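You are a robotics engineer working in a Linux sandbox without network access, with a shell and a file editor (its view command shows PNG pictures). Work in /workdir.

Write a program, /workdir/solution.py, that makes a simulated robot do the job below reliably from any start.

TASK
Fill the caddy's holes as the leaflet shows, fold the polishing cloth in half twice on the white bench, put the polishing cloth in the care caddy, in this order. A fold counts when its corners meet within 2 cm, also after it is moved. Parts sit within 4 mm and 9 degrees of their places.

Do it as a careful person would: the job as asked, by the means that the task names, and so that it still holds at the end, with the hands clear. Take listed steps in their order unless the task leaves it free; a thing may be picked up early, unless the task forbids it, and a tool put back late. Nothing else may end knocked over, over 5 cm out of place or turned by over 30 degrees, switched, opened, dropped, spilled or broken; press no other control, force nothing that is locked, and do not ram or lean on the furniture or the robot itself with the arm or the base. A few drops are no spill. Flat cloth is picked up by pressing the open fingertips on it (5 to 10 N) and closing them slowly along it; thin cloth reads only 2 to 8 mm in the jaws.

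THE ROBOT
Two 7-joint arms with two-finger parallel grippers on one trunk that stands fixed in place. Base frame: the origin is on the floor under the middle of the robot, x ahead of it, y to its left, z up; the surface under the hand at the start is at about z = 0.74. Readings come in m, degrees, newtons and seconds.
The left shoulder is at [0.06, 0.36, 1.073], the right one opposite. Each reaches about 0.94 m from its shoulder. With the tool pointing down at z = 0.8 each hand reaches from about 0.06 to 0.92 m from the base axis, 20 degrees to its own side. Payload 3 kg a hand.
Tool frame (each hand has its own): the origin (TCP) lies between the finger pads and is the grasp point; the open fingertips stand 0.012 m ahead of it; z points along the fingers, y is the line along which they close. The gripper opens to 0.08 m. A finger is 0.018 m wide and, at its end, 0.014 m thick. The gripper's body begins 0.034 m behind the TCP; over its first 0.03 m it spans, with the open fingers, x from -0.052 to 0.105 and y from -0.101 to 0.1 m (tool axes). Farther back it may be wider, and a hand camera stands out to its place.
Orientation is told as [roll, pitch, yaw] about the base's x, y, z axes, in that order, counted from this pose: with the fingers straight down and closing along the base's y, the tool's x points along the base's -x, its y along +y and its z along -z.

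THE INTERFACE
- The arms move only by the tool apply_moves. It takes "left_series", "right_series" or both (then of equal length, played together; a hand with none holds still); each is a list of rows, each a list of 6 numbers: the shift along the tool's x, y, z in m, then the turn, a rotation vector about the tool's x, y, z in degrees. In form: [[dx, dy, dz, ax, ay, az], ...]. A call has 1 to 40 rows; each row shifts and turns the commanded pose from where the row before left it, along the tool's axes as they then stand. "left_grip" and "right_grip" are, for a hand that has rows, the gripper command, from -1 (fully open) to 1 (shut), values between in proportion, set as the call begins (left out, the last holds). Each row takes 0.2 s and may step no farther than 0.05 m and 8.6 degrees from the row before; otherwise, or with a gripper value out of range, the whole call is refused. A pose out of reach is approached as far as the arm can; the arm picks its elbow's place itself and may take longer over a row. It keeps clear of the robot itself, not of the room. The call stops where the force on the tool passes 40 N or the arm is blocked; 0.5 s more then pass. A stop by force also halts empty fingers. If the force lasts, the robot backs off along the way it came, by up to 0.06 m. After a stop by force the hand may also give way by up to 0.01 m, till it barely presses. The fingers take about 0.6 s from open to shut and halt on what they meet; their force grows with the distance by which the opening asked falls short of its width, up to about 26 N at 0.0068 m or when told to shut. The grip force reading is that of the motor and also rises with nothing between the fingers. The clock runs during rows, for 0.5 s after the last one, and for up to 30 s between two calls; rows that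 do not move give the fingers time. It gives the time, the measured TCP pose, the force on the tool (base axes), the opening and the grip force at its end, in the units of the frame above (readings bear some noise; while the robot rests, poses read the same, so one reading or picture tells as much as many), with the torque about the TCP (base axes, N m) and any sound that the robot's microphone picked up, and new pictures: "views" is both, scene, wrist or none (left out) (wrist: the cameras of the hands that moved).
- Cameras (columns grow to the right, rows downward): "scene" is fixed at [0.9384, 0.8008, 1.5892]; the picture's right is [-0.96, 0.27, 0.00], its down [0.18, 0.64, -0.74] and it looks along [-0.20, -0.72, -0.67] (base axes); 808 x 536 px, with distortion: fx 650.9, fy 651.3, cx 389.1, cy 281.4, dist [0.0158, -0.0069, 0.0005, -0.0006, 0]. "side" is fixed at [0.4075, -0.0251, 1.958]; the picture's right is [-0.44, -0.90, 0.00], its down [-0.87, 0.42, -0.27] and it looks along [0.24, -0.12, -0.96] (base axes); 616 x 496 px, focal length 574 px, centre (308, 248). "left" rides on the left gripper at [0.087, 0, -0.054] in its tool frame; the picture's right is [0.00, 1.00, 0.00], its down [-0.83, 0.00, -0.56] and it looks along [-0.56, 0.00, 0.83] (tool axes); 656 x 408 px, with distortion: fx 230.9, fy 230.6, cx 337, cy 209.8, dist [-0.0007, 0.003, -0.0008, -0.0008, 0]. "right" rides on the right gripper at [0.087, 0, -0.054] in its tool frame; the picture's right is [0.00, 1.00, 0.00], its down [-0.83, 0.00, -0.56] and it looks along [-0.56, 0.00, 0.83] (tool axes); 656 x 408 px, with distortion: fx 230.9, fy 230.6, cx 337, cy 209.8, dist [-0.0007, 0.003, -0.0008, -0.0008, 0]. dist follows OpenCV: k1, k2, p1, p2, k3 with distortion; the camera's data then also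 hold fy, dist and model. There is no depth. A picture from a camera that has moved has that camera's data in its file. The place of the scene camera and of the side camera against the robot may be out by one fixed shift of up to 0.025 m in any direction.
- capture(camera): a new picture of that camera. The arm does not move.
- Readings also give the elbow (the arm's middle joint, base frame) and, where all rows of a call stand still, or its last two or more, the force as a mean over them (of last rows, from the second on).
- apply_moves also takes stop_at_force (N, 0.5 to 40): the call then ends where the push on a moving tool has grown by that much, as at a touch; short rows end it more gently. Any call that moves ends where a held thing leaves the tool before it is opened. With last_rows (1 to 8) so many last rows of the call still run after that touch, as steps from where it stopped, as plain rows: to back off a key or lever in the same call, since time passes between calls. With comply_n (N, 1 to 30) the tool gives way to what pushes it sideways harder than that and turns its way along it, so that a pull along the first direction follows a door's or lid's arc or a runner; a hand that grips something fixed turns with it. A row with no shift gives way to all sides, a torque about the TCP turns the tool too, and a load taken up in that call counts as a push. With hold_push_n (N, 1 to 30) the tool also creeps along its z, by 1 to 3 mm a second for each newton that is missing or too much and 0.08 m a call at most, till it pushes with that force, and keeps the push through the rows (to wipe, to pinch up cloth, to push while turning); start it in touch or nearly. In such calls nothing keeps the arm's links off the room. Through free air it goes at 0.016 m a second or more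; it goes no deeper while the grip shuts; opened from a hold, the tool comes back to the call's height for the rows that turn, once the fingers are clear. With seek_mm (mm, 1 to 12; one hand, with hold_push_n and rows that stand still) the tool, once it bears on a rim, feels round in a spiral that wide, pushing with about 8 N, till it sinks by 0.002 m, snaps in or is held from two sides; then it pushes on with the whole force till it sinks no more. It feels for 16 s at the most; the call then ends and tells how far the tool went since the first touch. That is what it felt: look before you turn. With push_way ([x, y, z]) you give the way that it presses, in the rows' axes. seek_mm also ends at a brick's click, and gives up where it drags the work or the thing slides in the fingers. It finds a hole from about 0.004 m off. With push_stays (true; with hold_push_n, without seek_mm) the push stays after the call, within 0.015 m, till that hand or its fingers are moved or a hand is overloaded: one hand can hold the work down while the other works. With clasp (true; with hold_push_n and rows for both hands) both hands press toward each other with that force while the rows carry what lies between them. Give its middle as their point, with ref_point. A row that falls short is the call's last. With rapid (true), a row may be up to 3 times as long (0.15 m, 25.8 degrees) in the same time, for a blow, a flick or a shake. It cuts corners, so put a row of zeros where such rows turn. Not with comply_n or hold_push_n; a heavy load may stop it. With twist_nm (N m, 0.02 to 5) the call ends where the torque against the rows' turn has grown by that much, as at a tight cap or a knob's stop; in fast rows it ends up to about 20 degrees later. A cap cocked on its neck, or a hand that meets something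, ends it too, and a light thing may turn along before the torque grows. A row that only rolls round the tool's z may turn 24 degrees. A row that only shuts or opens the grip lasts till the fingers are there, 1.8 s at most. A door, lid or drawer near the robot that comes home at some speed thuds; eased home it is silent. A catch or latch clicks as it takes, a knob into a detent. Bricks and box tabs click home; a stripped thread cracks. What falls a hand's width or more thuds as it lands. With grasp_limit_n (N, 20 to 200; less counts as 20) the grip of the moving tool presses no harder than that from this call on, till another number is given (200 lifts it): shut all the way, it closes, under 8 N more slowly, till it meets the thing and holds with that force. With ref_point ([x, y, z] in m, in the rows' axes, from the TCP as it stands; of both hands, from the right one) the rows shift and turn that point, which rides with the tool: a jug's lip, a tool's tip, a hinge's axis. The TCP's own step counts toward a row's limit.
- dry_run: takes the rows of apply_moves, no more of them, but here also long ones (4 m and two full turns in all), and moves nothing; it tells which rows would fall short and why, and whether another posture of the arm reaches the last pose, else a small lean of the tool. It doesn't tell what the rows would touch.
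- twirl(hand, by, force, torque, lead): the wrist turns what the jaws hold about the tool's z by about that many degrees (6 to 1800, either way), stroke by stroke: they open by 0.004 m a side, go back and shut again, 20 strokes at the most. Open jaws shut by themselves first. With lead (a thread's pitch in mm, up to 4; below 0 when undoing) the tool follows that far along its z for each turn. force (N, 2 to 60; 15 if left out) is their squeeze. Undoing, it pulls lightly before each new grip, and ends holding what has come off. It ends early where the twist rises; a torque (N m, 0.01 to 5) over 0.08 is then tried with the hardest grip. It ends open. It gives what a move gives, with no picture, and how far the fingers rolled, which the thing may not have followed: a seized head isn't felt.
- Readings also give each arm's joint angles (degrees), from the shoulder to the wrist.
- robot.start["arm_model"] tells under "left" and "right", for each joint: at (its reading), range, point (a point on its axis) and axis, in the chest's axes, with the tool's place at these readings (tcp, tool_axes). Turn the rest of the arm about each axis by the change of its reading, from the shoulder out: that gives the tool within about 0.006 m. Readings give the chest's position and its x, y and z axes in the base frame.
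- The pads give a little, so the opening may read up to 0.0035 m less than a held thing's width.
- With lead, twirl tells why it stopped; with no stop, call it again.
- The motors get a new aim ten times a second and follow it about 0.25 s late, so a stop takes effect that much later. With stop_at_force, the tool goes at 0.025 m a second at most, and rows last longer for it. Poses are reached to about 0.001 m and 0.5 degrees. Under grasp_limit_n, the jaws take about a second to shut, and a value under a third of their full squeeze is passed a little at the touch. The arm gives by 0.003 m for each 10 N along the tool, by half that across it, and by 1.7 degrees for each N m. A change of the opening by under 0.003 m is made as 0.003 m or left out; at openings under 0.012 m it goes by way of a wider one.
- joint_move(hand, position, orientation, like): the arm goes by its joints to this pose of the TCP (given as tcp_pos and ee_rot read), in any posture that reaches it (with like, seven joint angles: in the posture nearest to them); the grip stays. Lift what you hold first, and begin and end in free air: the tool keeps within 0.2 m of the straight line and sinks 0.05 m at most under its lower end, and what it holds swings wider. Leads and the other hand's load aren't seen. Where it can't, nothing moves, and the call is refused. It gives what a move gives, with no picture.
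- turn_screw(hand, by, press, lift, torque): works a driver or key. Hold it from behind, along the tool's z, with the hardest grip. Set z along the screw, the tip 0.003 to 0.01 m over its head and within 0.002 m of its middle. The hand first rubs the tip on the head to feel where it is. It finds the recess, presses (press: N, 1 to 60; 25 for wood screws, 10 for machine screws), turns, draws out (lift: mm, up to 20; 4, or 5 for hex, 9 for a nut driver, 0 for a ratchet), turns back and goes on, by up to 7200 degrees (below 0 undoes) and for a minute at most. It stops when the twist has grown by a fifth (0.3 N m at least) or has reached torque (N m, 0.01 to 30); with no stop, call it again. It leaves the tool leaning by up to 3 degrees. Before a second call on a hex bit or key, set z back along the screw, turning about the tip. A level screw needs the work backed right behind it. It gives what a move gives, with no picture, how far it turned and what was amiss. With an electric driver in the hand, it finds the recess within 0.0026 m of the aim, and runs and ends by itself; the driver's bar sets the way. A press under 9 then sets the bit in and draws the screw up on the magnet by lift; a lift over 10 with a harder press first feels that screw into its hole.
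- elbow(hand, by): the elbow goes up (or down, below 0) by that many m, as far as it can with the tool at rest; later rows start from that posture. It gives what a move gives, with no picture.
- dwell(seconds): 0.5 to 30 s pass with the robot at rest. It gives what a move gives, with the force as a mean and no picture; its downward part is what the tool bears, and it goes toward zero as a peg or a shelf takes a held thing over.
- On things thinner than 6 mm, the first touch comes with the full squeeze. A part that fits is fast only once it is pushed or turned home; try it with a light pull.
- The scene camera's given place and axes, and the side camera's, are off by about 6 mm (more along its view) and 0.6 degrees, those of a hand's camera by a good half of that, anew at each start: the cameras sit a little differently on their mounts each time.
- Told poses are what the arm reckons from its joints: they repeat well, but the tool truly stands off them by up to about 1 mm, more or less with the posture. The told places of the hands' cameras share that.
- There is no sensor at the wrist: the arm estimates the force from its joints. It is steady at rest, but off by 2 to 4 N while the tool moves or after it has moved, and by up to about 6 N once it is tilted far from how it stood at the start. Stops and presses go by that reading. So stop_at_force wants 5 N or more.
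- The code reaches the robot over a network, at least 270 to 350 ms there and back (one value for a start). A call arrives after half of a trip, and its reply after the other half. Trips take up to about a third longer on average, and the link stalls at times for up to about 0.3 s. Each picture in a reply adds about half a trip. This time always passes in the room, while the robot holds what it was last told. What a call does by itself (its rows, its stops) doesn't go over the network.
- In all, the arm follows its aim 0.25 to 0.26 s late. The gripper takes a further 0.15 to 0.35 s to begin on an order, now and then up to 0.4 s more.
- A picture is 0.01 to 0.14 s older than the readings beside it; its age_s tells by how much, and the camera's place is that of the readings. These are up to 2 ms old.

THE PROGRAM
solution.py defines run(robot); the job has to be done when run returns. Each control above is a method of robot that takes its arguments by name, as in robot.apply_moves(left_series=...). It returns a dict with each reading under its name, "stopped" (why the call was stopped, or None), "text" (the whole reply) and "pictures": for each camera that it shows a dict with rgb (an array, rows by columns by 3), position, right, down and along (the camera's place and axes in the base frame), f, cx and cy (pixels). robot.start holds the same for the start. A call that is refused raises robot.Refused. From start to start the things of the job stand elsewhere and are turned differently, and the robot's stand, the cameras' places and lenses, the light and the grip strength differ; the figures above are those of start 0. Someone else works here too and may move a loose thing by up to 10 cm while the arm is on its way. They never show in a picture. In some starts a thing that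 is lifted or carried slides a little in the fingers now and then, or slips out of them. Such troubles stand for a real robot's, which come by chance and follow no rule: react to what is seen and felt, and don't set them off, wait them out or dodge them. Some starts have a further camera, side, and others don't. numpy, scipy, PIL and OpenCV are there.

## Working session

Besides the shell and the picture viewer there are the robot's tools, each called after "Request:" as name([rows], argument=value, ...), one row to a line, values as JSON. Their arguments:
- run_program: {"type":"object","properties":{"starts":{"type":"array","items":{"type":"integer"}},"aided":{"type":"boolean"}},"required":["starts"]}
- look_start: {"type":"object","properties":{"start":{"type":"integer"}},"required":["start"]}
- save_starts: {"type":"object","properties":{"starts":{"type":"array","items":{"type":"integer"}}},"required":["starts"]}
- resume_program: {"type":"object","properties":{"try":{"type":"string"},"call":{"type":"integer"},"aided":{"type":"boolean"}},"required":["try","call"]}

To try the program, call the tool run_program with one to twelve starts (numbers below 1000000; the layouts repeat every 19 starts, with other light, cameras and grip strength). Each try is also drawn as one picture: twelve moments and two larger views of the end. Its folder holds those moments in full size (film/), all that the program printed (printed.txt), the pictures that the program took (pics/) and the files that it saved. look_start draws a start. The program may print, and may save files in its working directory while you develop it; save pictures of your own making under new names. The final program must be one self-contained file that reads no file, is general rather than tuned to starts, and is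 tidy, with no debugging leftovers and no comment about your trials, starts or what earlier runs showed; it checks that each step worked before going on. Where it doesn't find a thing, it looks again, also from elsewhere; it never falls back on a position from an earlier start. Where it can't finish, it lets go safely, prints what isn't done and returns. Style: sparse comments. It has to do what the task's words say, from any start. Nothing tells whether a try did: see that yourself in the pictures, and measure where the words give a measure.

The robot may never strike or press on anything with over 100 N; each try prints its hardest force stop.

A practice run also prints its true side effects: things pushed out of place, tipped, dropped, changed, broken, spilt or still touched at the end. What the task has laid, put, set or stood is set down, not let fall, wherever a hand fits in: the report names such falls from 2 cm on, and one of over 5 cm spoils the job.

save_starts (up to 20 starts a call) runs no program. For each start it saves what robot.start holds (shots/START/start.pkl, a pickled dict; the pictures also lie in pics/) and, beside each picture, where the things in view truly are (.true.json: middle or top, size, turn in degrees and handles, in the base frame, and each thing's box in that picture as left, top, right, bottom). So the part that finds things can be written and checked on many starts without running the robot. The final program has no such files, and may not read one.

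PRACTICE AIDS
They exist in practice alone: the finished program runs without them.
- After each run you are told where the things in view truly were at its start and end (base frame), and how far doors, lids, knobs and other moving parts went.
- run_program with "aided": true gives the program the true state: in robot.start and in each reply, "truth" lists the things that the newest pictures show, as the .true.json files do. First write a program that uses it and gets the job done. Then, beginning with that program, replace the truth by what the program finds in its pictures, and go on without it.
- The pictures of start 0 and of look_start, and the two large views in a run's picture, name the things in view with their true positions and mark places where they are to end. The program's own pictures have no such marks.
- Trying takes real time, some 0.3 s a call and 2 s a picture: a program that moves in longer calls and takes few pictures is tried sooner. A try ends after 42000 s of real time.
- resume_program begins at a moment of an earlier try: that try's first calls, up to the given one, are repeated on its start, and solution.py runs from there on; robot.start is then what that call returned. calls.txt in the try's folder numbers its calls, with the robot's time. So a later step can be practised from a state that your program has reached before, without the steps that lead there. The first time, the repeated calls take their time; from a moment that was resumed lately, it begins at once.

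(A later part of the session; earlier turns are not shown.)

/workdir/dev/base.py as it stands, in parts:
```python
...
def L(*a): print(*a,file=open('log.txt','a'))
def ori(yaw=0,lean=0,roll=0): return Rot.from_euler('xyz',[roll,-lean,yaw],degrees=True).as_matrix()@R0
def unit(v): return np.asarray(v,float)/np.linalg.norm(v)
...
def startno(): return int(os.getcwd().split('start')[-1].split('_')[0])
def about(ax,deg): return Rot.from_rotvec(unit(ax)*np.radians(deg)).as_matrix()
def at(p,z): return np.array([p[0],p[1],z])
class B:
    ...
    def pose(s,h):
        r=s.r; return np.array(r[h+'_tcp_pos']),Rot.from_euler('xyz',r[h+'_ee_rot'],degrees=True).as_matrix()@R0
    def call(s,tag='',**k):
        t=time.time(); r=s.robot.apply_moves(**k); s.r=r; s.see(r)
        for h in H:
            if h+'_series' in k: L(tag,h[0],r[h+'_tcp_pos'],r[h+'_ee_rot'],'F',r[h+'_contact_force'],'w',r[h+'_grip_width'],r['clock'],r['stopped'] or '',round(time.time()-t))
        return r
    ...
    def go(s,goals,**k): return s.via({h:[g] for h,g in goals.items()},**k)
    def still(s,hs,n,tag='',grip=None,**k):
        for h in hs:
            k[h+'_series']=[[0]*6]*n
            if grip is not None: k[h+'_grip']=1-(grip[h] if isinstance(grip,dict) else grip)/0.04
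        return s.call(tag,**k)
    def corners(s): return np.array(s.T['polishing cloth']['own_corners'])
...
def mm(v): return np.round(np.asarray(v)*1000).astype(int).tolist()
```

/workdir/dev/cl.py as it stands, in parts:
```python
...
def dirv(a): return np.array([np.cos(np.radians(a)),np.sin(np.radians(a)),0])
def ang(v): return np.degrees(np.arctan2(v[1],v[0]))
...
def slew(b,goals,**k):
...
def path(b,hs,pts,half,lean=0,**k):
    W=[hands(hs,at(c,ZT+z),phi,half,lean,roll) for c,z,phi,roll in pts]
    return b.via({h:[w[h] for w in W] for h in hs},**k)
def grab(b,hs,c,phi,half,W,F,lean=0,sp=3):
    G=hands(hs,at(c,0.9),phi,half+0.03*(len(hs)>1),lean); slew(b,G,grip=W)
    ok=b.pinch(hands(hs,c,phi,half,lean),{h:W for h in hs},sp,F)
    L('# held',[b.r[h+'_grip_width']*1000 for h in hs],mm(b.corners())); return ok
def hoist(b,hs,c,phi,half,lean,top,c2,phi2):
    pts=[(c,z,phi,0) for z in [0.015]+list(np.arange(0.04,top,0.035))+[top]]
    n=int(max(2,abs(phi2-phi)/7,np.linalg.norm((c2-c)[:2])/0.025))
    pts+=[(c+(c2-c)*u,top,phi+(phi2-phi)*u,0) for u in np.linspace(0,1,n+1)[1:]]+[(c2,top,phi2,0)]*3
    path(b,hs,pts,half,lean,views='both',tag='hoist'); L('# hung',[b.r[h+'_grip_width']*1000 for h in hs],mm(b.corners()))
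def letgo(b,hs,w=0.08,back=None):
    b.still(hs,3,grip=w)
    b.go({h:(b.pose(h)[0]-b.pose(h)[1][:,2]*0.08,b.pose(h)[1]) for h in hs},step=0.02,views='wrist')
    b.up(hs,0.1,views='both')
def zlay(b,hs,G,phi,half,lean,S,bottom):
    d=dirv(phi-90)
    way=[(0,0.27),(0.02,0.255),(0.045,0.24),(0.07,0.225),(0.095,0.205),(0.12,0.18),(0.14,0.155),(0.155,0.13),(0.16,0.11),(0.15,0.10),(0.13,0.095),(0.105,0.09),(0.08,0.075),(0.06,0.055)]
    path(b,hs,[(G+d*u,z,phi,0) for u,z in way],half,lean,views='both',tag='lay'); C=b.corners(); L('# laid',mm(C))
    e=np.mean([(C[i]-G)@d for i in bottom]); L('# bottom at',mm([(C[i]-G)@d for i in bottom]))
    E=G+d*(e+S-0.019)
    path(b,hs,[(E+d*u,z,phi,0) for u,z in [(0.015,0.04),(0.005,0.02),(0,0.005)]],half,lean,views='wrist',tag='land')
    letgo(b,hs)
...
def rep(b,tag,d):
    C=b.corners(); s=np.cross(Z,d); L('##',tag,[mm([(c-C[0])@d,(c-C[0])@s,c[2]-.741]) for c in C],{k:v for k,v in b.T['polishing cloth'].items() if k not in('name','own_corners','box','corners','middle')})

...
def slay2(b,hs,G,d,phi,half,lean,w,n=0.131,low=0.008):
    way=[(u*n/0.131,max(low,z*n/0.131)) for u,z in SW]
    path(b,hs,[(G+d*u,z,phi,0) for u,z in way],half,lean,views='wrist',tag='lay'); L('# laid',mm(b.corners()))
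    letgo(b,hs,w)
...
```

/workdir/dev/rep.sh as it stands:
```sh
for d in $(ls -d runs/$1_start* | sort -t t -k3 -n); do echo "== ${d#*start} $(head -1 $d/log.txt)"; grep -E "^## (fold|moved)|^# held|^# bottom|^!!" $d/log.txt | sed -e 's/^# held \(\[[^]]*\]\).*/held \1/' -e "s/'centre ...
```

```bash
cd /workdir
cat >> dev/cl.py <<'EOF'
def fold1(b,bias=0.0035,W=0.04,rot=0,p1=22):
    C=b.corners(); x0=b.T['white benchT']['top'][0]-0.33; yr=C[:,1].min()+0.01
    d=unit(at(C[3]+C[2]-C[0]-C[1],0)); phi=ang(d)+90+rot; d1=dirv(p1+90); cs=np.array([x0+0.185,yr+0.123,0]); G=cs-d1*0.072
    c=C.mean(0)+d*bias
    if not grab(b,H,c,phi,0.131,W,7): return
    hoist(b,H,c,phi,0.131,0,0.16,G-d1*0.02,p1); slay2(b,H,G,d1,p1,0.131,0,0.05,0.151-W/2)
    rep(b,'fold1',d1); return x0,yr
def scoop2(b,hs,edges,o,phi,G,out,tilt,F,anch=1,n=3):
    W=G+out; s=np.cross(Z,o); R={h:about(s,tilt)@ori(phi-180 if h=='left' else phi) for h in hs}; c={h:edges[h]+o*(out-W/2) for h in hs}
    sp={h:dirv(phi)*0.02*(1 if h=='left' else -1)*(len(hs)>1) for h in hs}
    slew(b,{h:(at(c[h]+sp[h],0.88),R[h]) for h in hs},grip=W); b.go({h:(at(c[h],0.80),R[h]) for h in hs}); b.go({h:(at(c[h],0.756),R[h]) for h in hs},step=0.02)
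    b.still(hs,3,hold_push_n=F,tag='push')
    for k in range(n):
        w=W*(1-(k+1)/n); kw={}
        for h in hs:
            st=list(R[h].T@(-o*anch*W/2/n/2))+[0,0,0]
            kw[h+'_series']=[st,st]+[[0]*6]*(3 if k==n-1 else 0); kw[h+'_grip']=1-w/0.04
        b.call('scoop',**kw,hold_push_n=F,views='wrist' if k else 'none')
    L('# held',[round(b.r[h+'_grip_width']*1000,1) for h in hs],mm(b.corners()))
    return min(b.r[h+'_grip_width'] for h in hs)>0.0012
EOF
cat > dev/e10.py <<'EOF'
VAR={0:dict(m='Z',G=.04,a=1,t=2.5),1:dict(m='Z',G=.05,a=1,t=2.5),2:dict(m='Z',G=.032,a=1,t=5),3:dict(m='O',G=.032,a=1,t=2.5),4:dict(m='O',G=.04,a=0,t=4),5:dict(m='O',G=.05,a=1,t=5)}
def run(robot):
    b=B(robot); k=startno()//19%6; V=VAR[k]; L(V)
    x0,yr=fold1(b) if startno()%19==1 else fold1(b,0.0035,0.078,-2)
    C=b.corners(); r=(C[1]+C[2])/2; l=(C[0]+C[3])/2; e=unit(at(l-r,0)); dd=np.cross(Z,e)
    p2=ang(dd); half=0.055; r=r+e*(min(C@e)-r@e); m=r+dd*0.073
    if not scoop2(b,H,{'left':m+dd*half,'right':m-dd*half},-e,p2,V['G'],0.008,V['t'],6,V['a']): return
    c=(b.pose('left')[0]+b.pose('right')[0])/2
    if V['m']=='Z':
        G=np.array([x0+0.05,yr+0.09,0]); d2=dirv(5); p3=95
        hoist(b,H,c,p2,half,0,0.29,G-d2*0.01,p3); rep(b,'hung',d2)
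        zlay(b,H,G,p3,half,0,V['G'],(0,3)); o=-d2; s2=np.cross(Z,d2)
    else:
        path(b,H,[(c+e*u,z,p2,0) for u,z in [(0,0.015),(-0.01,0.04),(-0.035,0.07),(-0.065,0.09),(-0.095,0.10),(-0.12,0.10)]],half,0,views='both',tag='drag')
        C=b.corners(); L('# hung',mm(C)); d2=e; s2=dd; o=e
        E=(C[0]+C[3])/2+dd*0.073-e*(V['G']-0.002)
        way=[(-0.16,0.10),(-0.135,0.108),(-0.11,0.108),(-0.08,0.10),(-0.055,0.085),(-0.035,0.062),(-0.02,0.045),(-0.008,0.027),(0,0.012),(0,0.012)]
        path(b,H,[(E+e*u,z,p2,0) for u,z in way],half,0,views='wrist',tag='arc'); L('# laid',mm(b.corners()))
        letgo(b,H)
    rep(b,'fold2',d2)
    C=b.corners()
    if max(np.linalg.norm(a-c) for a in C for c in C)>0.035: return
    b.go({'left':(np.array([0.5,0.55,1.0]),ori(-45))})
    K=o*max(C@o)+s2*(C@s2).mean(); ph=ang(s2)
    if not scoop2(b,['right'],{'right':K+s2*0.035},o,ph,0.05,0.008,4,7): return
    c=b.pose('right')[0]; n=0.105
    hoist(b,['right'],c,ph,0,0,n+0.06,c-o*(n+0.01),ph); rep(b,'hung',d2)
    slay2(b,['right'],c-o*(n-0.01),o,ph,0,0,0.08,n); rep(b,'moved',d2)
EOF
cat dev/base.py dev/cl.py dev/e10.py > solution.py; python3 -c "import solution"
```

```text
(no output)
```

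Request:
run_program(starts=[1,6,20,25,39,44,58,63,77,82,96,101], aided=true)

```text
start 1: the program ran to its end; ended at 62 s after 25 calls; force stops 0; side effects: none; picture: runs/012_start1/film.png
truly, at the start (base frame, m): care caddy middle [0.578, -0.296, 0.758], turned -93.0 degrees; polish bottle middle [0.764, -0.227, 0.798], turned 81.0 degrees; oil bottle middle [0.773, -0.066, 0.791], turned -161.0 degrees; yellow wax crayon middle [0.415, -0.097, 0.776], turned 7.0 degrees; touch-up marker middle [0.584, -0.1, 0.794], turned -78.0 degrees; red wax crayon middle [0.666, -0.023, 0.776], turned 59.0 degrees; stencil brush middle [0.666, -0.082, 0.797], turned -78.0 degrees; polishing cloth middle [0.609, 0.206, 0.74], its own corners [[0.468, 0.377, 0.741], [0.439, 0.076, 0.741], [0.741, 0.042, 0.741], [0.769, 0.342, 0.741]], 100% lying open; white bench top [0.71, -0.015, 0.74], turned -90.0 degrees; care caddy top [0.548, -0.294, 0.746], turned -93.0 degrees; marker holder middle [0.604, -0.096, 0.75], turned -78.0 degrees; care kit leaflet middle [0.934, -0.02, 0.873], turned -94.0 degrees
truly, at the end (base frame, m): care caddy middle [0.578, -0.296, 0.758], turned -93.0 degrees; polish bottle middle [0.764, -0.227, 0.798], turned 81.0 degrees; oil bottle middle [0.773, -0.066, 0.791], turned -161.0 degrees; yellow wax crayon middle [0.415, -0.097, 0.776], turned 7.0 degrees; touch-up marker middle [0.584, -0.1, 0.794], turned -78.0 degrees; red wax crayon middle [0.666, -0.023, 0.776], turned 59.0 degrees; stencil brush middle [0.666, -0.082, 0.797], turned -78.0 degrees; polishing cloth middle [0.514, 0.167, 0.748], its own corners [[0.453, 0.161, 0.741], [0.523, 0.134, 0.742], [0.461, 0.088, 0.742], [0.447, 0.07, 0.742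]], 31% lying open; white bench top [0.71, -0.015, 0.74], turned -90.0 degrees; care caddy top [0.548, -0.294, 0.746], turned -93.0 degrees; marker holder middle [0.604, -0.096, 0.75], turned -78.0 degrees

start 6: the program ran to its end; ended at 95 s after 38 calls; force stops 0; side effects: none; picture: runs/012_start6/film.png
truly, at the start (base frame, m): care caddy middle [0.621, -0.385, 0.758], turned -177.0 degrees; polish bottle middle [0.683, -0.169, 0.798], turned 58.0 degrees; oil bottle middle [0.779, -0.141, 0.791], turned 28.0 degrees; yellow wax crayon middle [0.446, -0.258, 0.776], turned -115.0 degrees; touch-up marker middle [0.495, -0.168, 0.794], turned -100.0 degrees; red wax crayon middle [0.795, -0.281, 0.776], turned 128.0 degrees; stencil brush middle [0.578, -0.182, 0.797], turned -100.0 degrees; polishing cloth middle [0.634, 0.094, 0.74], its own corners [[0.47, 0.243, 0.741], [0.485, -0.059, 0.741], [0.789, -0.049, 0.741], [0.773, 0.252, 0.741]], 100% lying open; white bench top [0.76, -0.115, 0.74], turned -90.0 degrees; care caddy top [0.62, -0.356, 0.746], turned -177.0 degrees; marker holder middle [0.516, -0.171, 0.75], turned -100.0 degrees
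truly, at the end (base frame, m): care caddy middle [0.621, -0.385, 0.758], turned -177.0 degrees; polish bottle middle [0.683, -0.169, 0.798], turned 58.0 degrees; oil bottle middle [0.779, -0.141, 0.791], turned 28.0 degrees; yellow wax crayon middle [0.446, -0.258, 0.776], turned -115.0 degrees; touch-up marker middle [0.495, -0.168, 0.794], turned -100.0 degrees; red wax crayon middle [0.795, -0.281, 0.776], turned 128.0 degrees; stencil brush middle [0.578, -0.182, 0.797], turned -100.0 degrees; polishing cloth middle [0.554, 0.039, 0.747], its own corners [[0.467, -0.016, 0.741], [0.474, -0.02, 0.743], [0.477, -0.022, 0.75], [0.53, -0.049, 0.741]], 27% lying open; white bench top [0.76, -0.115, 0.74], turned -90.0 degrees; care caddy top [0.62, -0.356, 0.746], turned -177.0 degrees; marker holder middle [0.516, -0.171, 0.75], turned -100.0 degrees; leg tube middle [0.75, 0.692, 0.784], turned -90.0 degrees; leg foot middle [0.8, 0.52, 0.773], turned -90.0 degrees; leg foot middle [0.8, 0.61, 0.773], turned -90.0 degrees; leg tube middle [0.82, 0.692, 0.784], turned -90.0 degrees; foot holder middle [0.845, 0.565, 0.751], turned -90.0 degrees

start 20: the program ran to its end; ended at 60 s after 25 calls; force stops 0; side effects: none; picture: runs/012_start20/film.png
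truly, at the start (base frame, m): care caddy middle [0.578, -0.296, 0.758], turned -93.0 degrees; polish bottle middle [0.764, -0.227, 0.798], turned 81.0 degrees; oil bottle middle [0.773, -0.066, 0.791], turned -161.0 degrees; yellow wax crayon middle [0.415, -0.097, 0.776], turned 7.0 degrees; touch-up marker middle [0.584, -0.1, 0.794], turned -78.0 degrees; red wax crayon middle [0.666, -0.023, 0.776], turned 59.0 degrees; stencil brush middle [0.666, -0.082, 0.797], turned -78.0 degrees; polishing cloth middle [0.609, 0.206, 0.74], its own corners [[0.468, 0.377, 0.741], [0.439, 0.076, 0.741], [0.741, 0.042, 0.741], [0.769, 0.342, 0.741]], 100% lying open; white bench top [0.71, -0.015, 0.74], turned -90.0 degrees; care caddy top [0.548, -0.294, 0.746], turned -93.0 degrees; marker holder middle [0.604, -0.096, 0.75], turned -78.0 degrees
truly, at the end (base frame, m): care caddy middle [0.578, -0.296, 0.758], turned -93.0 degrees; polish bottle middle [0.764, -0.227, 0.798], turned 81.0 degrees; oil bottle middle [0.773, -0.066, 0.791], turned -161.0 degrees; yellow wax crayon middle [0.415, -0.097, 0.776], turned 7.0 degrees; touch-up marker middle [0.584, -0.1, 0.794], turned -78.0 degrees; red wax crayon middle [0.666, -0.023, 0.776], turned 59.0 degrees; stencil brush middle [0.666, -0.082, 0.797], turned -78.0 degrees; polishing cloth middle [0.523, 0.186, 0.749], its own corners [[0.405, 0.205, 0.741], [0.513, 0.153, 0.747], [0.448, 0.091, 0.741], [0.467, 0.103, 0.744]], 33% lying open; white bench top [0.71, -0.015, 0.74], turned -90.0 degrees; care caddy top [0.548, -0.294, 0.746], turned -93.0 degrees; marker holder middle [0.604, -0.096, 0.75], turned -78.0 degrees

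start 25: the program ran to its end; ended at 70 s after 25 calls; force stops 0; side effects: none; picture: runs/012_start25/film.png
truly, at the start (base frame, m): care caddy middle [0.621, -0.385, 0.758], turned -177.0 degrees; polish bottle middle [0.683, -0.169, 0.798], turned 58.0 degrees; oil bottle middle [0.779, -0.141, 0.791], turned 28.0 degrees; yellow wax crayon middle [0.446, -0.258, 0.776], turned -115.0 degrees; touch-up marker middle [0.495, -0.168, 0.794], turned -100.0 degrees; red wax crayon middle [0.795, -0.281, 0.776], turned 128.0 degrees; stencil brush middle [0.578, -0.182, 0.797], turned -100.0 degrees; polishing cloth middle [0.634, 0.094, 0.74], its own corners [[0.47, 0.243, 0.741], [0.485, -0.059, 0.741], [0.789, -0.049, 0.741], [0.773, 0.252, 0.741]], 100% lying open; white bench top [0.76, -0.115, 0.74], turned -90.0 degrees; care caddy top [0.62, -0.356, 0.746], turned -177.0 degrees; marker holder middle [0.516, -0.171, 0.75], turned -100.0 degrees; care kit leaflet middle [0.968, -0.104, 0.873], turned -94.0 degrees
truly, at the end (base frame, m): care caddy middle [0.621, -0.385, 0.758], turned -177.0 degrees; polish bottle middle [0.683, -0.169, 0.798], turned 58.0 degrees; oil bottle middle [0.779, -0.141, 0.791], turned 28.0 degrees; yellow wax crayon middle [0.446, -0.258, 0.776], turned -115.0 degrees; touch-up marker middle [0.495, -0.168, 0.794], turned -100.0 degrees; red wax crayon middle [0.795, -0.281, 0.776], turned 128.0 degrees; stencil brush middle [0.578, -0.182, 0.797], turned -100.0 degrees; polishing cloth middle [0.58, 0.044, 0.747], its own corners [[0.482, 0.005, 0.741], [0.516, -0.008, 0.741], [0.509, -0.004, 0.741], [0.515, -0.03, 0.741]], 28% lying open; white bench top [0.76, -0.115, 0.74], turned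 -90.0 degrees; care caddy top [0.62, -0.356, 0.746], turned -177.0 degrees; marker holder middle [0.516, -0.171, 0.75], turned -100.0 degrees

start 39: the program ran to its end; ended at 61 s after 25 calls; force stops 1, the hardest at 40 N; side effects: none; picture: runs/012_start39/film.png
truly, at the start (base frame, m): care caddy middle [0.578, -0.296, 0.758], turned -93.0 degrees; polish bottle middle [0.764, -0.227, 0.798], turned 81.0 degrees; oil bottle middle [0.773, -0.066, 0.791], turned -161.0 degrees; yellow wax crayon middle [0.415, -0.097, 0.776], turned 7.0 degrees; touch-up marker middle [0.584, -0.1, 0.794], turned -78.0 degrees; red wax crayon middle [0.666, -0.023, 0.776], turned 59.0 degrees; stencil brush middle [0.666, -0.082, 0.797], turned -78.0 degrees; polishing cloth middle [0.609, 0.206, 0.74], its own corners [[0.468, 0.377, 0.741], [0.439, 0.076, 0.741], [0.741, 0.042, 0.741], [0.769, 0.342, 0.741]], 100% lying open; white bench top [0.71, -0.015, 0.74], turned -90.0 degrees; care caddy top [0.548, -0.294, 0.746], turned -93.0 degrees; marker holder middle [0.604, -0.096, 0.75], turned -78.0 degrees; care kit leaflet middle [0.934, -0.02, 0.873], turned -94.0 degrees
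truly, at the end (base frame, m): care caddy middle [0.578, -0.296, 0.758], turned -93.0 degrees; polish bottle middle [0.764, -0.227, 0.798], turned 81.0 degrees; oil bottle middle [0.773, -0.066, 0.791], turned -161.0 degrees; yellow wax crayon middle [0.415, -0.097, 0.776], turned 7.0 degrees; touch-up marker middle [0.584, -0.1, 0.794], turned -78.0 degrees; red wax crayon middle [0.666, -0.023, 0.776], turned 59.0 degrees; stencil brush middle [0.666, -0.082, 0.797], turned -78.0 degrees; polishing cloth middle [0.471, 0.175, 0.746], its own corners [[0.451, 0.107, 0.741], [0.531, 0.249, 0.741], [0.458, 0.093, 0.745], [0.449, 0.089, 0.741]], 30% lying open; white bench top [0.71, -0.015, 0.74], turned -90.0 degrees; care caddy top [0.548, -0.294, 0.746], turned -93.0 degrees; marker holder middle [0.604, -0.096, 0.75], turned -78.0 degrees

start 44: the program ran to its end; ended at 68 s after 25 calls; force stops 0; side effects: none; picture: runs/012_start44/film.png
truly, at the start (base frame, m): care caddy middle [0.621, -0.385, 0.758], turned -177.0 degrees; polish bottle middle [0.683, -0.168, 0.798], turned 58.0 degrees; oil bottle middle [0.779, -0.141, 0.791], turned 28.0 degrees; yellow wax crayon middle [0.446, -0.258, 0.776], turned -115.0 degrees; touch-up marker middle [0.495, -0.168, 0.794], turned -100.0 degrees; red wax crayon middle [0.795, -0.281, 0.776], turned 128.0 degrees; stencil brush middle [0.578, -0.182, 0.797], turned -100.0 degrees; polishing cloth middle [0.634, 0.094, 0.74], its own corners [[0.47, 0.243, 0.741], [0.485, -0.059, 0.741], [0.789, -0.049, 0.741], [0.773, 0.252, 0.741]], 100% lying open; white bench top [0.76, -0.115, 0.74], turned -90.0 degrees; care caddy top [0.62, -0.356, 0.746], turned -177.0 degrees; marker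 holder middle [0.516, -0.171, 0.75], turned -100.0 degrees
truly, at the end (base frame, m): care caddy middle [0.621, -0.385, 0.758], turned -177.0 degrees; polish bottle middle [0.683, -0.168, 0.798], turned 58.0 degrees; oil bottle middle [0.779, -0.141, 0.791], turned 28.0 degrees; yellow wax crayon middle [0.446, -0.258, 0.776], turned -115.0 degrees; touch-up marker middle [0.495, -0.168, 0.794], turned -100.0 degrees; red wax crayon middle [0.795, -0.281, 0.776], turned 128.0 degrees; stencil brush middle [0.578, -0.182, 0.797], turned -100.0 degrees; polishing cloth middle [0.542, 0.086, 0.748], its own corners [[0.497, 0.065, 0.741], [0.568, 0.152, 0.756], [0.538, -0.015, 0.741], [0.485, 0.03, 0.741]], 31% lying open; white bench top [0.76, -0.115, 0.74], turned -90.0 degrees; care caddy top [0.62, -0.356, 0.746], turned -177.0 degrees; marker holder middle [0.516, -0.171, 0.75], turned -100.0 degrees

start 58: the program ran to its end; ended at 58 s after 24 calls; force stops 0; side effects: none; picture: runs/012_start58/film.png
truly, at the start (base frame, m): care caddy middle [0.578, -0.296, 0.758], turned -93.0 degrees; polish bottle middle [0.764, -0.227, 0.798], turned 81.0 degrees; oil bottle middle [0.773, -0.066, 0.791], turned -161.0 degrees; yellow wax crayon middle [0.415, -0.097, 0.776], turned 7.0 degrees; touch-up marker middle [0.584, -0.1, 0.794], turned -78.0 degrees; red wax crayon middle [0.666, -0.023, 0.776], turned 59.0 degrees; stencil brush middle [0.666, -0.082, 0.797], turned -78.0 degrees; polishing cloth middle [0.609, 0.206, 0.74], its own corners [[0.468, 0.377, 0.741], [0.439, 0.076, 0.741], [0.741, 0.042, 0.741], [0.769, 0.342, 0.741]], 100% lying open; white bench top [0.71, -0.015, 0.74], turned -90.0 degrees; care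 caddy top [0.548, -0.294, 0.746], turned -93.0 degrees; marker holder middle [0.604, -0.096, 0.75], turned -78.0 degrees
truly, at the end (base frame, m): care caddy middle [0.578, -0.296, 0.758], turned -93.0 degrees; polish bottle middle [0.764, -0.227, 0.798], turned 81.0 degrees; oil bottle middle [0.773, -0.066, 0.791], turned -161.0 degrees; yellow wax crayon middle [0.415, -0.097, 0.776], turned 7.0 degrees; touch-up marker middle [0.584, -0.1, 0.794], turned -78.0 degrees; red wax crayon middle [0.666, -0.023, 0.776], turned 59.0 degrees; stencil brush middle [0.666, -0.082, 0.797], turned -78.0 degrees; polishing cloth middle [0.475, 0.155, 0.745], its own corners [[0.582, 0.107, 0.741], [0.413, 0.173, 0.758], [0.562, 0.113, 0.758], [0.577, 0.104, 0.742]], 29% lying open; white bench top [0.71, -0.015, 0.74], turned -90.0 degrees; care caddy top [0.548, -0.294, 0.746], turned -93.0 degrees; marker holder middle [0.604, -0.096, 0.75], turned -78.0 degrees; care kit leaflet middle [0.934, -0.02, 0.873], turned -94.0 degrees

start 63: the program ran to its end; ended at 59 s after 24 calls; force stops 0; side effects: none; picture: runs/012_start63/film.png
truly, at the start (base frame, m): care caddy middle [0.621, -0.385, 0.758], turned -177.0 degrees; polish bottle middle [0.683, -0.168, 0.798], turned 58.0 degrees; oil bottle middle [0.779, -0.141, 0.791], turned 28.0 degrees; yellow wax crayon middle [0.446, -0.258, 0.776], turned -115.0 degrees; touch-up marker middle [0.495, -0.168, 0.794], turned -100.0 degrees; red wax crayon middle [0.795, -0.281, 0.776], turned 128.0 degrees; stencil brush middle [0.578, -0.182, 0.797], turned -100.0 degrees; polishing cloth middle [0.634, 0.094, 0.74], its own corners [[0.47, 0.243, 0.741], [0.485, -0.059, 0.741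], [0.789, -0.049, 0.741], [0.773, 0.252, 0.741]], 100% lying open; white bench top [0.76, -0.115, 0.74], turned -90.0 degrees; care caddy top [0.62, -0.356, 0.746], turned -177.0 degrees; marker holder middle [0.516, -0.171, 0.75], turned -100.0 degrees
truly, at the end (base frame, m): care caddy middle [0.621, -0.385, 0.758], turned -177.0 degrees; polish bottle middle [0.683, -0.168, 0.798], turned 58.0 degrees; oil bottle middle [0.779, -0.141, 0.791], turned 28.0 degrees; yellow wax crayon middle [0.446, -0.258, 0.776], turned -115.0 degrees; touch-up marker middle [0.495, -0.168, 0.794], turned -100.0 degrees; red wax crayon middle [0.795, -0.281, 0.776], turned 128.0 degrees; stencil brush middle [0.578, -0.182, 0.797], turned -100.0 degrees; polishing cloth middle [0.53, 0.045, 0.746], its own corners [[0.634, -0.028, 0.741], [0.463, 0.035, 0.76], [0.606, -0.011, 0.741], [0.635, 0.023, 0.741]], 30% lying open; white bench top [0.76, -0.115, 0.74], turned -90.0 degrees; care caddy top [0.62, -0.356, 0.746], turned -177.0 degrees; marker holder middle [0.516, -0.171, 0.75], turned -100.0 degrees; care kit leaflet middle [0.968, -0.104, 0.873], turned -94.0 degrees

start 77: the program ran to its end; ended at 62 s after 24 calls; force stops 0; side effects: none; picture: runs/012_start77/film.png
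truly, at the start (base frame, m): care caddy middle [0.578, -0.296, 0.758], turned -93.0 degrees; polish bottle middle [0.764, -0.227, 0.798], turned 81.0 degrees; oil bottle middle [0.773, -0.066, 0.791], turned -161.0 degrees; yellow wax crayon middle [0.415, -0.097, 0.776], turned 7.0 degrees; touch-up marker middle [0.584, -0.1, 0.794], turned -78.0 degrees; red wax crayon middle [0.666, -0.023, 0.776], turned 59.0 degrees; stencil brush middle [0.666, -0.082, 0.797], turned -78.0 degrees; polishing cloth middle [0.609, 0.206, 0.74], its own corners [[0.468, 0.377, 0.741], [0.439, 0.076, 0.741], [0.741, 0.042, 0.741], [0.769, 0.342, 0.741]], 100% lying open; white bench top [0.71, -0.015, 0.74], turned -90.0 degrees; care caddy top [0.548, -0.294, 0.746], turned -93.0 degrees; marker holder middle [0.604, -0.096, 0.75], turned -78.0 degrees; care kit leaflet middle [0.934, -0.02, 0.873], turned -94.0 degrees
truly, at the end (base frame, m): care caddy middle [0.578, -0.296, 0.758], turned -93.0 degrees; polish bottle middle [0.764, -0.227, 0.798], turned 81.0 degrees; oil bottle middle [0.773, -0.066, 0.791], turned -161.0 degrees; yellow wax crayon middle [0.415, -0.097, 0.776], turned 7.0 degrees; touch-up marker middle [0.584, -0.1, 0.794], turned -78.0 degrees; red wax crayon middle [0.666, -0.023, 0.776], turned 59.0 degrees; stencil brush middle [0.666, -0.082, 0.797], turned -78.0 degrees; polishing cloth middle [0.568, 0.225, 0.748], its own corners [[0.692, 0.169, 0.741], [0.471, 0.228, 0.741], [0.532, 0.228, 0.742], [0.684, 0.168, 0.742]], 32% lying open; white bench top [0.71, -0.015, 0.74], turned -90.0 degrees; care caddy top [0.548, -0.294, 0.746], turned -93.0 degrees; marker holder middle [0.604, -0.096, 0.75], turned -78.0 degrees; care kit leaflet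 middle [0.934, -0.02, 0.873], turned -94.0 degrees; leg foot middle [0.75, 0.62, 0.773], turned -90.0 degrees; leg foot middle [0.84, 0.62, 0.773], turned -90.0 degrees

start 82: the program ran to its end; ended at 66 s after 24 calls; force stops 0; side effects: none; picture: runs/012_start82/film.png
truly, at the start (base frame, m): care caddy middle [0.621, -0.385, 0.758], turned -177.0 degrees; polish bottle middle [0.683, -0.169, 0.798], turned 58.0 degrees; oil bottle middle [0.779, -0.141, 0.791], turned 28.0 degrees; yellow wax crayon middle [0.446, -0.258, 0.776], turned -115.0 degrees; touch-up marker middle [0.495, -0.168, 0.794], turned -100.0 degrees; red wax crayon middle [0.795, -0.281, 0.776], turned 128.0 degrees; stencil brush middle [0.578, -0.182, 0.797], turned -100.0 degrees; polishing cloth middle [0.634, 0.094, 0.74], its own corners [[0.47, 0.243, 0.741], [0.485, -0.059, 0.741], [0.789, -0.049, 0.741], [0.773, 0.252, 0.741]], 100% lying open; white bench top [0.76, -0.115, 0.74], turned -90.0 degrees; care caddy top [0.62, -0.356, 0.746], turned -177.0 degrees; marker holder middle [0.516, -0.171, 0.75], turned -100.0 degrees
truly, at the end (base frame, m): care caddy middle [0.621, -0.385, 0.758], turned -177.0 degrees; polish bottle middle [0.683, -0.169, 0.798], turned 58.0 degrees; oil bottle middle [0.779, -0.141, 0.791], turned 28.0 degrees; yellow wax crayon middle [0.446, -0.258, 0.776], turned -115.0 degrees; touch-up marker middle [0.495, -0.168, 0.794], turned -100.0 degrees; red wax crayon middle [0.795, -0.281, 0.776], turned 128.0 degrees; stencil brush middle [0.578, -0.182, 0.797], turned -100.0 degrees; polishing cloth middle [0.51, 0.059, 0.746], its own corners [[0.62, 0.012, 0.741], [0.414, 0.076, 0.741], [0.612, 0.026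, 0.743], [0.619, 0.033, 0.741]], 28% lying open; white bench top [0.76, -0.115, 0.74], turned -90.0 degrees; care caddy top [0.62, -0.356, 0.746], turned -177.0 degrees; marker holder middle [0.516, -0.171, 0.75], turned -100.0 degrees; care kit leaflet middle [0.968, -0.104, 0.873], turned -94.0 degrees

start 96: the program ran to its end; ended at 60 s after 24 calls; force stops 0; side effects: none; picture: runs/012_start96/film.png
truly, at the start (base frame, m): care caddy middle [0.578, -0.295, 0.758], turned -93.0 degrees; polish bottle middle [0.764, -0.227, 0.798], turned 81.0 degrees; oil bottle middle [0.773, -0.065, 0.791], turned -161.0 degrees; yellow wax crayon middle [0.415, -0.097, 0.776], turned 7.0 degrees; touch-up marker middle [0.584, -0.1, 0.794], turned -78.0 degrees; red wax crayon middle [0.666, -0.023, 0.776], turned 59.0 degrees; stencil brush middle [0.666, -0.082, 0.797], turned -78.0 degrees; polishing cloth middle [0.609, 0.206, 0.74], its own corners [[0.468, 0.377, 0.741], [0.439, 0.077, 0.741], [0.741, 0.042, 0.741], [0.769, 0.342, 0.741]], 100% lying open; white bench top [0.71, -0.015, 0.74], turned -90.0 degrees; care caddy top [0.548, -0.294, 0.746], turned -93.0 degrees; marker holder middle [0.604, -0.096, 0.75], turned -78.0 degrees; care kit leaflet middle [0.934, -0.019, 0.873], turned -94.0 degrees
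truly, at the end (base frame, m): care caddy middle [0.578, -0.295, 0.758], turned -93.0 degrees; polish bottle middle [0.764, -0.227, 0.798], turned 81.0 degrees; oil bottle middle [0.773, -0.065, 0.791], turned -161.0 degrees; yellow wax crayon middle [0.415, -0.097, 0.776], turned 7.0 degrees; touch-up marker middle [0.584, -0.1, 0.794], turned -78.0 degrees; red wax crayon middle [0.666, -0.023, 0.776], turned 59.0 degrees; stencil brush middle [0.666, -0.082, 0.797], turned -78.0 degrees; polishing cloth middle [0.475, 0.154, 0.745], its own corners [[0.588, 0.137, 0.741], [0.428, 0.164, 0.751], [0.572, 0.132, 0.749], [0.584, 0.117, 0.741]], 30% lying open; white bench top [0.71, -0.015, 0.74], turned -90.0 degrees; care caddy top [0.548, -0.294, 0.746], turned -93.0 degrees; marker holder middle [0.604, -0.096, 0.75], turned -78.0 degrees; care kit leaflet middle [0.934, -0.019, 0.873], turned -94.0 degrees

start 101: the program ran to its end; ended at 51 s after 19 calls; force stops 0; side effects: care cloth is still touched; picture: runs/012_start101/film.png
truly, at the start (base frame, m): care caddy middle [0.621, -0.385, 0.758], turned -177.0 degrees; polish bottle middle [0.683, -0.168, 0.798], turned 58.0 degrees; oil bottle middle [0.779, -0.141, 0.791], turned 28.0 degrees; yellow wax crayon middle [0.446, -0.258, 0.776], turned -115.0 degrees; touch-up marker middle [0.495, -0.168, 0.794], turned -100.0 degrees; red wax crayon middle [0.795, -0.281, 0.776], turned 128.0 degrees; stencil brush middle [0.578, -0.182, 0.797], turned -100.0 degrees; polishing cloth middle [0.634, 0.094, 0.74], its own corners [[0.47, 0.243, 0.741], [0.485, -0.059, 0.741], [0.789, -0.049, 0.741], [0.773, 0.252, 0.741]], 100% lying open; white bench top [0.76, -0.115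, 0.74], turned -90.0 degrees; care caddy top [0.62, -0.356, 0.746], turned -177.0 degrees; marker holder middle [0.516, -0.171, 0.75], turned -100.0 degrees
truly, at the end (base frame, m): care caddy middle [0.621, -0.385, 0.758], turned -177.0 degrees; polish bottle middle [0.683, -0.168, 0.798], turned 58.0 degrees; oil bottle middle [0.779, -0.141, 0.791], turned 28.0 degrees; yellow wax crayon middle [0.446, -0.258, 0.776], turned -115.0 degrees; touch-up marker middle [0.495, -0.168, 0.794], turned -100.0 degrees; red wax crayon middle [0.795, -0.281, 0.776], turned 128.0 degrees; stencil brush middle [0.578, -0.182, 0.797], turned -100.0 degrees; polishing cloth middle [0.641, 0.1, 0.743], its own corners [[0.805, 0.102, 0.741], [0.545, -0.019, 0.74], [0.553, -0.017, 0.741], [0.803, 0.098, 0.742]], 48% lying open; white bench top [0.76, -0.115, 0.74], turned -90.0 degrees; care caddy top [0.62, -0.356, 0.746], turned -177.0 degrees; marker holder middle [0.516, -0.171, 0.75], turned -100.0 degrees; care kit leaflet middle [0.968, -0.104, 0.873], turned -94.0 degrees
```

```bash
cd /workdir; sh dev/rep.sh 012 150 | cut -c1-125
```

```text
== 1 {'m': 'Z', 'G': 0.04, 'a': 1, 't': 2.5}
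held [2.0, 2.0]
## fold1 [[0, 0, 0], [1, 304, 0], [-2, 306, 1], [-1, 4, 1]] {'top_z': 0.758, 'lies_open': 0.52}
held [2.7, 2.0]
# bottom at [24, 9]
## fold2 [[0, 0, 0], [67, -33, 1], [2, -73, 1], [-14, -90, 1]] {'top_z': 0.779, 'lies_open': 0.31}
== 6 {'m': 'Z', 'G': 0.04, 'a': 1, 't': 2.5}
held [3.6, 2.9]
!! short hoist None he tool's z of: [90.0, -260.0]|right joints allow a turn about the tool's z of: [110.0, -260.0]|chest pos
## fold1 [[0, 0, 0], [-20, 303, 0], [-23, 305, 1], [-2, 4, 1]] {'top_z': 0.771, 'lies_open': 0.49}
held [6.4, 2.4]
# bottom at [-12, 8]
## fold2 [[0, 0, 0], [15, 9, 2], [12, 6, 1], [18, -8, 0]] {'top_z': 0.781, 'lies_open': 0.26}
held [3.1]
## moved [[0, 0, 0], [7, -5, 2], [9, -7, 9], [60, -38, 0]] {'top_z': 0.785, 'lies_open': 0.27}
== 20 {'m': 'Z', 'G': 0.05, 'a': 1, 't': 2.5}
held [2.2, 1.9]
## fold1 [[0, 0, 0], [-1, 302, 0], [-4, 308, 1], [-1, 7, 1]] {'top_z': 0.755, 'lies_open': 0.54}
held [3.8, 11.2]
# bottom at [-23, 34]
## fold2 [[0, 0, 0], [103, -61, 6], [33, -117, 0], [53, -107, 3]] {'top_z': 0.782, 'lies_open': 0.33}
== 25 {'m': 'Z', 'G': 0.05, 'a': 1, 't': 2.5}
held [3.2, 3.8]
## fold1 [[0, 0, 0], [-19, 302, 0], [-21, 302, 1], [4, 3, 2]] {'top_z': 0.767, 'lies_open': 0.49}
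held [4.9, 3.0]
# bottom at [-6, 31]
## fold2 [[0, 0, 0], [33, -16, 0], [26, -11, 0], [30, -38, 0]] {'top_z': 0.767, 'lies_open': 0.28}
== 39 {'m': 'Z', 'G': 0.032, 'a': 1, 't': 5}
held [1.8, 1.8]
## fold1 [[0, 0, 0], [0, 303, 0], [-5, 308, 1], [0, 5, 1]] {'top_z': 0.755, 'lies_open': 0.54}
held [5.1, 3.0]
# bottom at [22, 18]
## fold2 [[0, 0, 0], [92, 134, 0], [6, -15, 4], [-4, -18, 0]] {'top_z': 0.771, 'lies_open': 0.3}
== 44 {'m': 'Z', 'G': 0.032, 'a': 1, 't': 5}
held [4.3, 2.9]
## fold1 [[0, 0, 0], [4, 300, 0], [-2, 294, 0], [22, -7, 0]] {'top_z': 0.766, 'lies_open': 0.49}
held [1.9, 4.3]
# bottom at [35, 21]
## fold2 [[0, 0, 0], [78, 80, 15], [34, -83, 0], [-15, -34, 0]] {'top_z': 0.771, 'lies_open': 0.31}
== 58 {'m': 'O', 'G': 0.032, 'a': 1, 't': 2.5}
held [2.0, 1.9]
## fold1 [[0, 0, 0], [-3, 303, 0], [-5, 308, 1], [0, 9, 1]] {'top_z': 0.755, 'lies_open': 0.53}
held [2.9, 2.0]
## fold2 [[0, 0, 0], [-130, 126, 17], [-16, 13, 17], [-6, -1, 1]] {'top_z': 0.771, 'lies_open': 0.29}
== 63 {'m': 'O', 'G': 0.032, 'a': 1, 't': 2.5}
held [3.6, 2.6]
!! short hoist None the tool's z of: [90.0, -260.0]|right joints allow a turn about the tool's z of: [110.0, -260.0]|chest po
## fold1 [[0, 0, 0], [42, 300, 0], [32, 277, 0], [57, -23, 0]] {'top_z': 0.756, 'lies_open': 0.52}
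held [6.5, 1.3]
## fold2 [[0, 0, 0], [-138, 119, 19], [-20, 26, 0], [19, 47, 0]] {'top_z': 0.767, 'lies_open': 0.3}
== 77 {'m': 'O', 'G': 0.04, 'a': 0, 't': 4}
held [2.2, 2.0]
## fold1 [[0, 0, 0], [-2, 303, 0], [-5, 308, 1], [0, 6, 1]] {'top_z': 0.755, 'lies_open': 0.53}
held [6.1, 6.6]
!! short drag stopped in row 3 (right hand): the held thing left the tool; the commanded pose is now the measured one 73]|che
## fold2 [[0, 0, 0], [-181, 140, 0], [-125, 116, 1], [-8, 2, 1]] {'top_z': 0.782, 'lies_open': 0.32}
== 82 {'m': 'O', 'G': 0.04, 'a': 0, 't': 4}
held [4.5, 2.9]
## fold1 [[0, 0, 0], [5, 301, 0], [0, 296, 1], [20, -6, 0]] {'top_z': 0.767, 'lies_open': 0.49}
held [2.7, 1.7]
## fold2 [[0, 0, 0], [-163, 141, 0], [-2, 16, 2], [7, 20, 0]] {'top_z': 0.776, 'lies_open': 0.28}
== 96 {'m': 'O', 'G': 0.05, 'a': 1, 't': 5}
held [2.1, 2.1]
## fold1 [[0, 0, 0], [-9, 303, 0], [-14, 313, 1], [-14, 13, 1]] {'top_z': 0.767, 'lies_open': 0.52}
held [3.5, 10.8]
## fold2 [[0, 0, 0], [-137, 87, 10], [-17, 2, 8], [-11, -17, 0]] {'top_z': 0.767, 'lies_open': 0.3}
== 101 {'m': 'O', 'G': 0.05, 'a': 1, 't': 5}
held [2.3, 2.7]
## fold1 [[0, 0, 0], [-23, 301, 0], [-23, 303, 1], [-2, 4, 1]] {'top_z': 0.769, 'lies_open': 0.49}
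held [3.2, 0.0]
```

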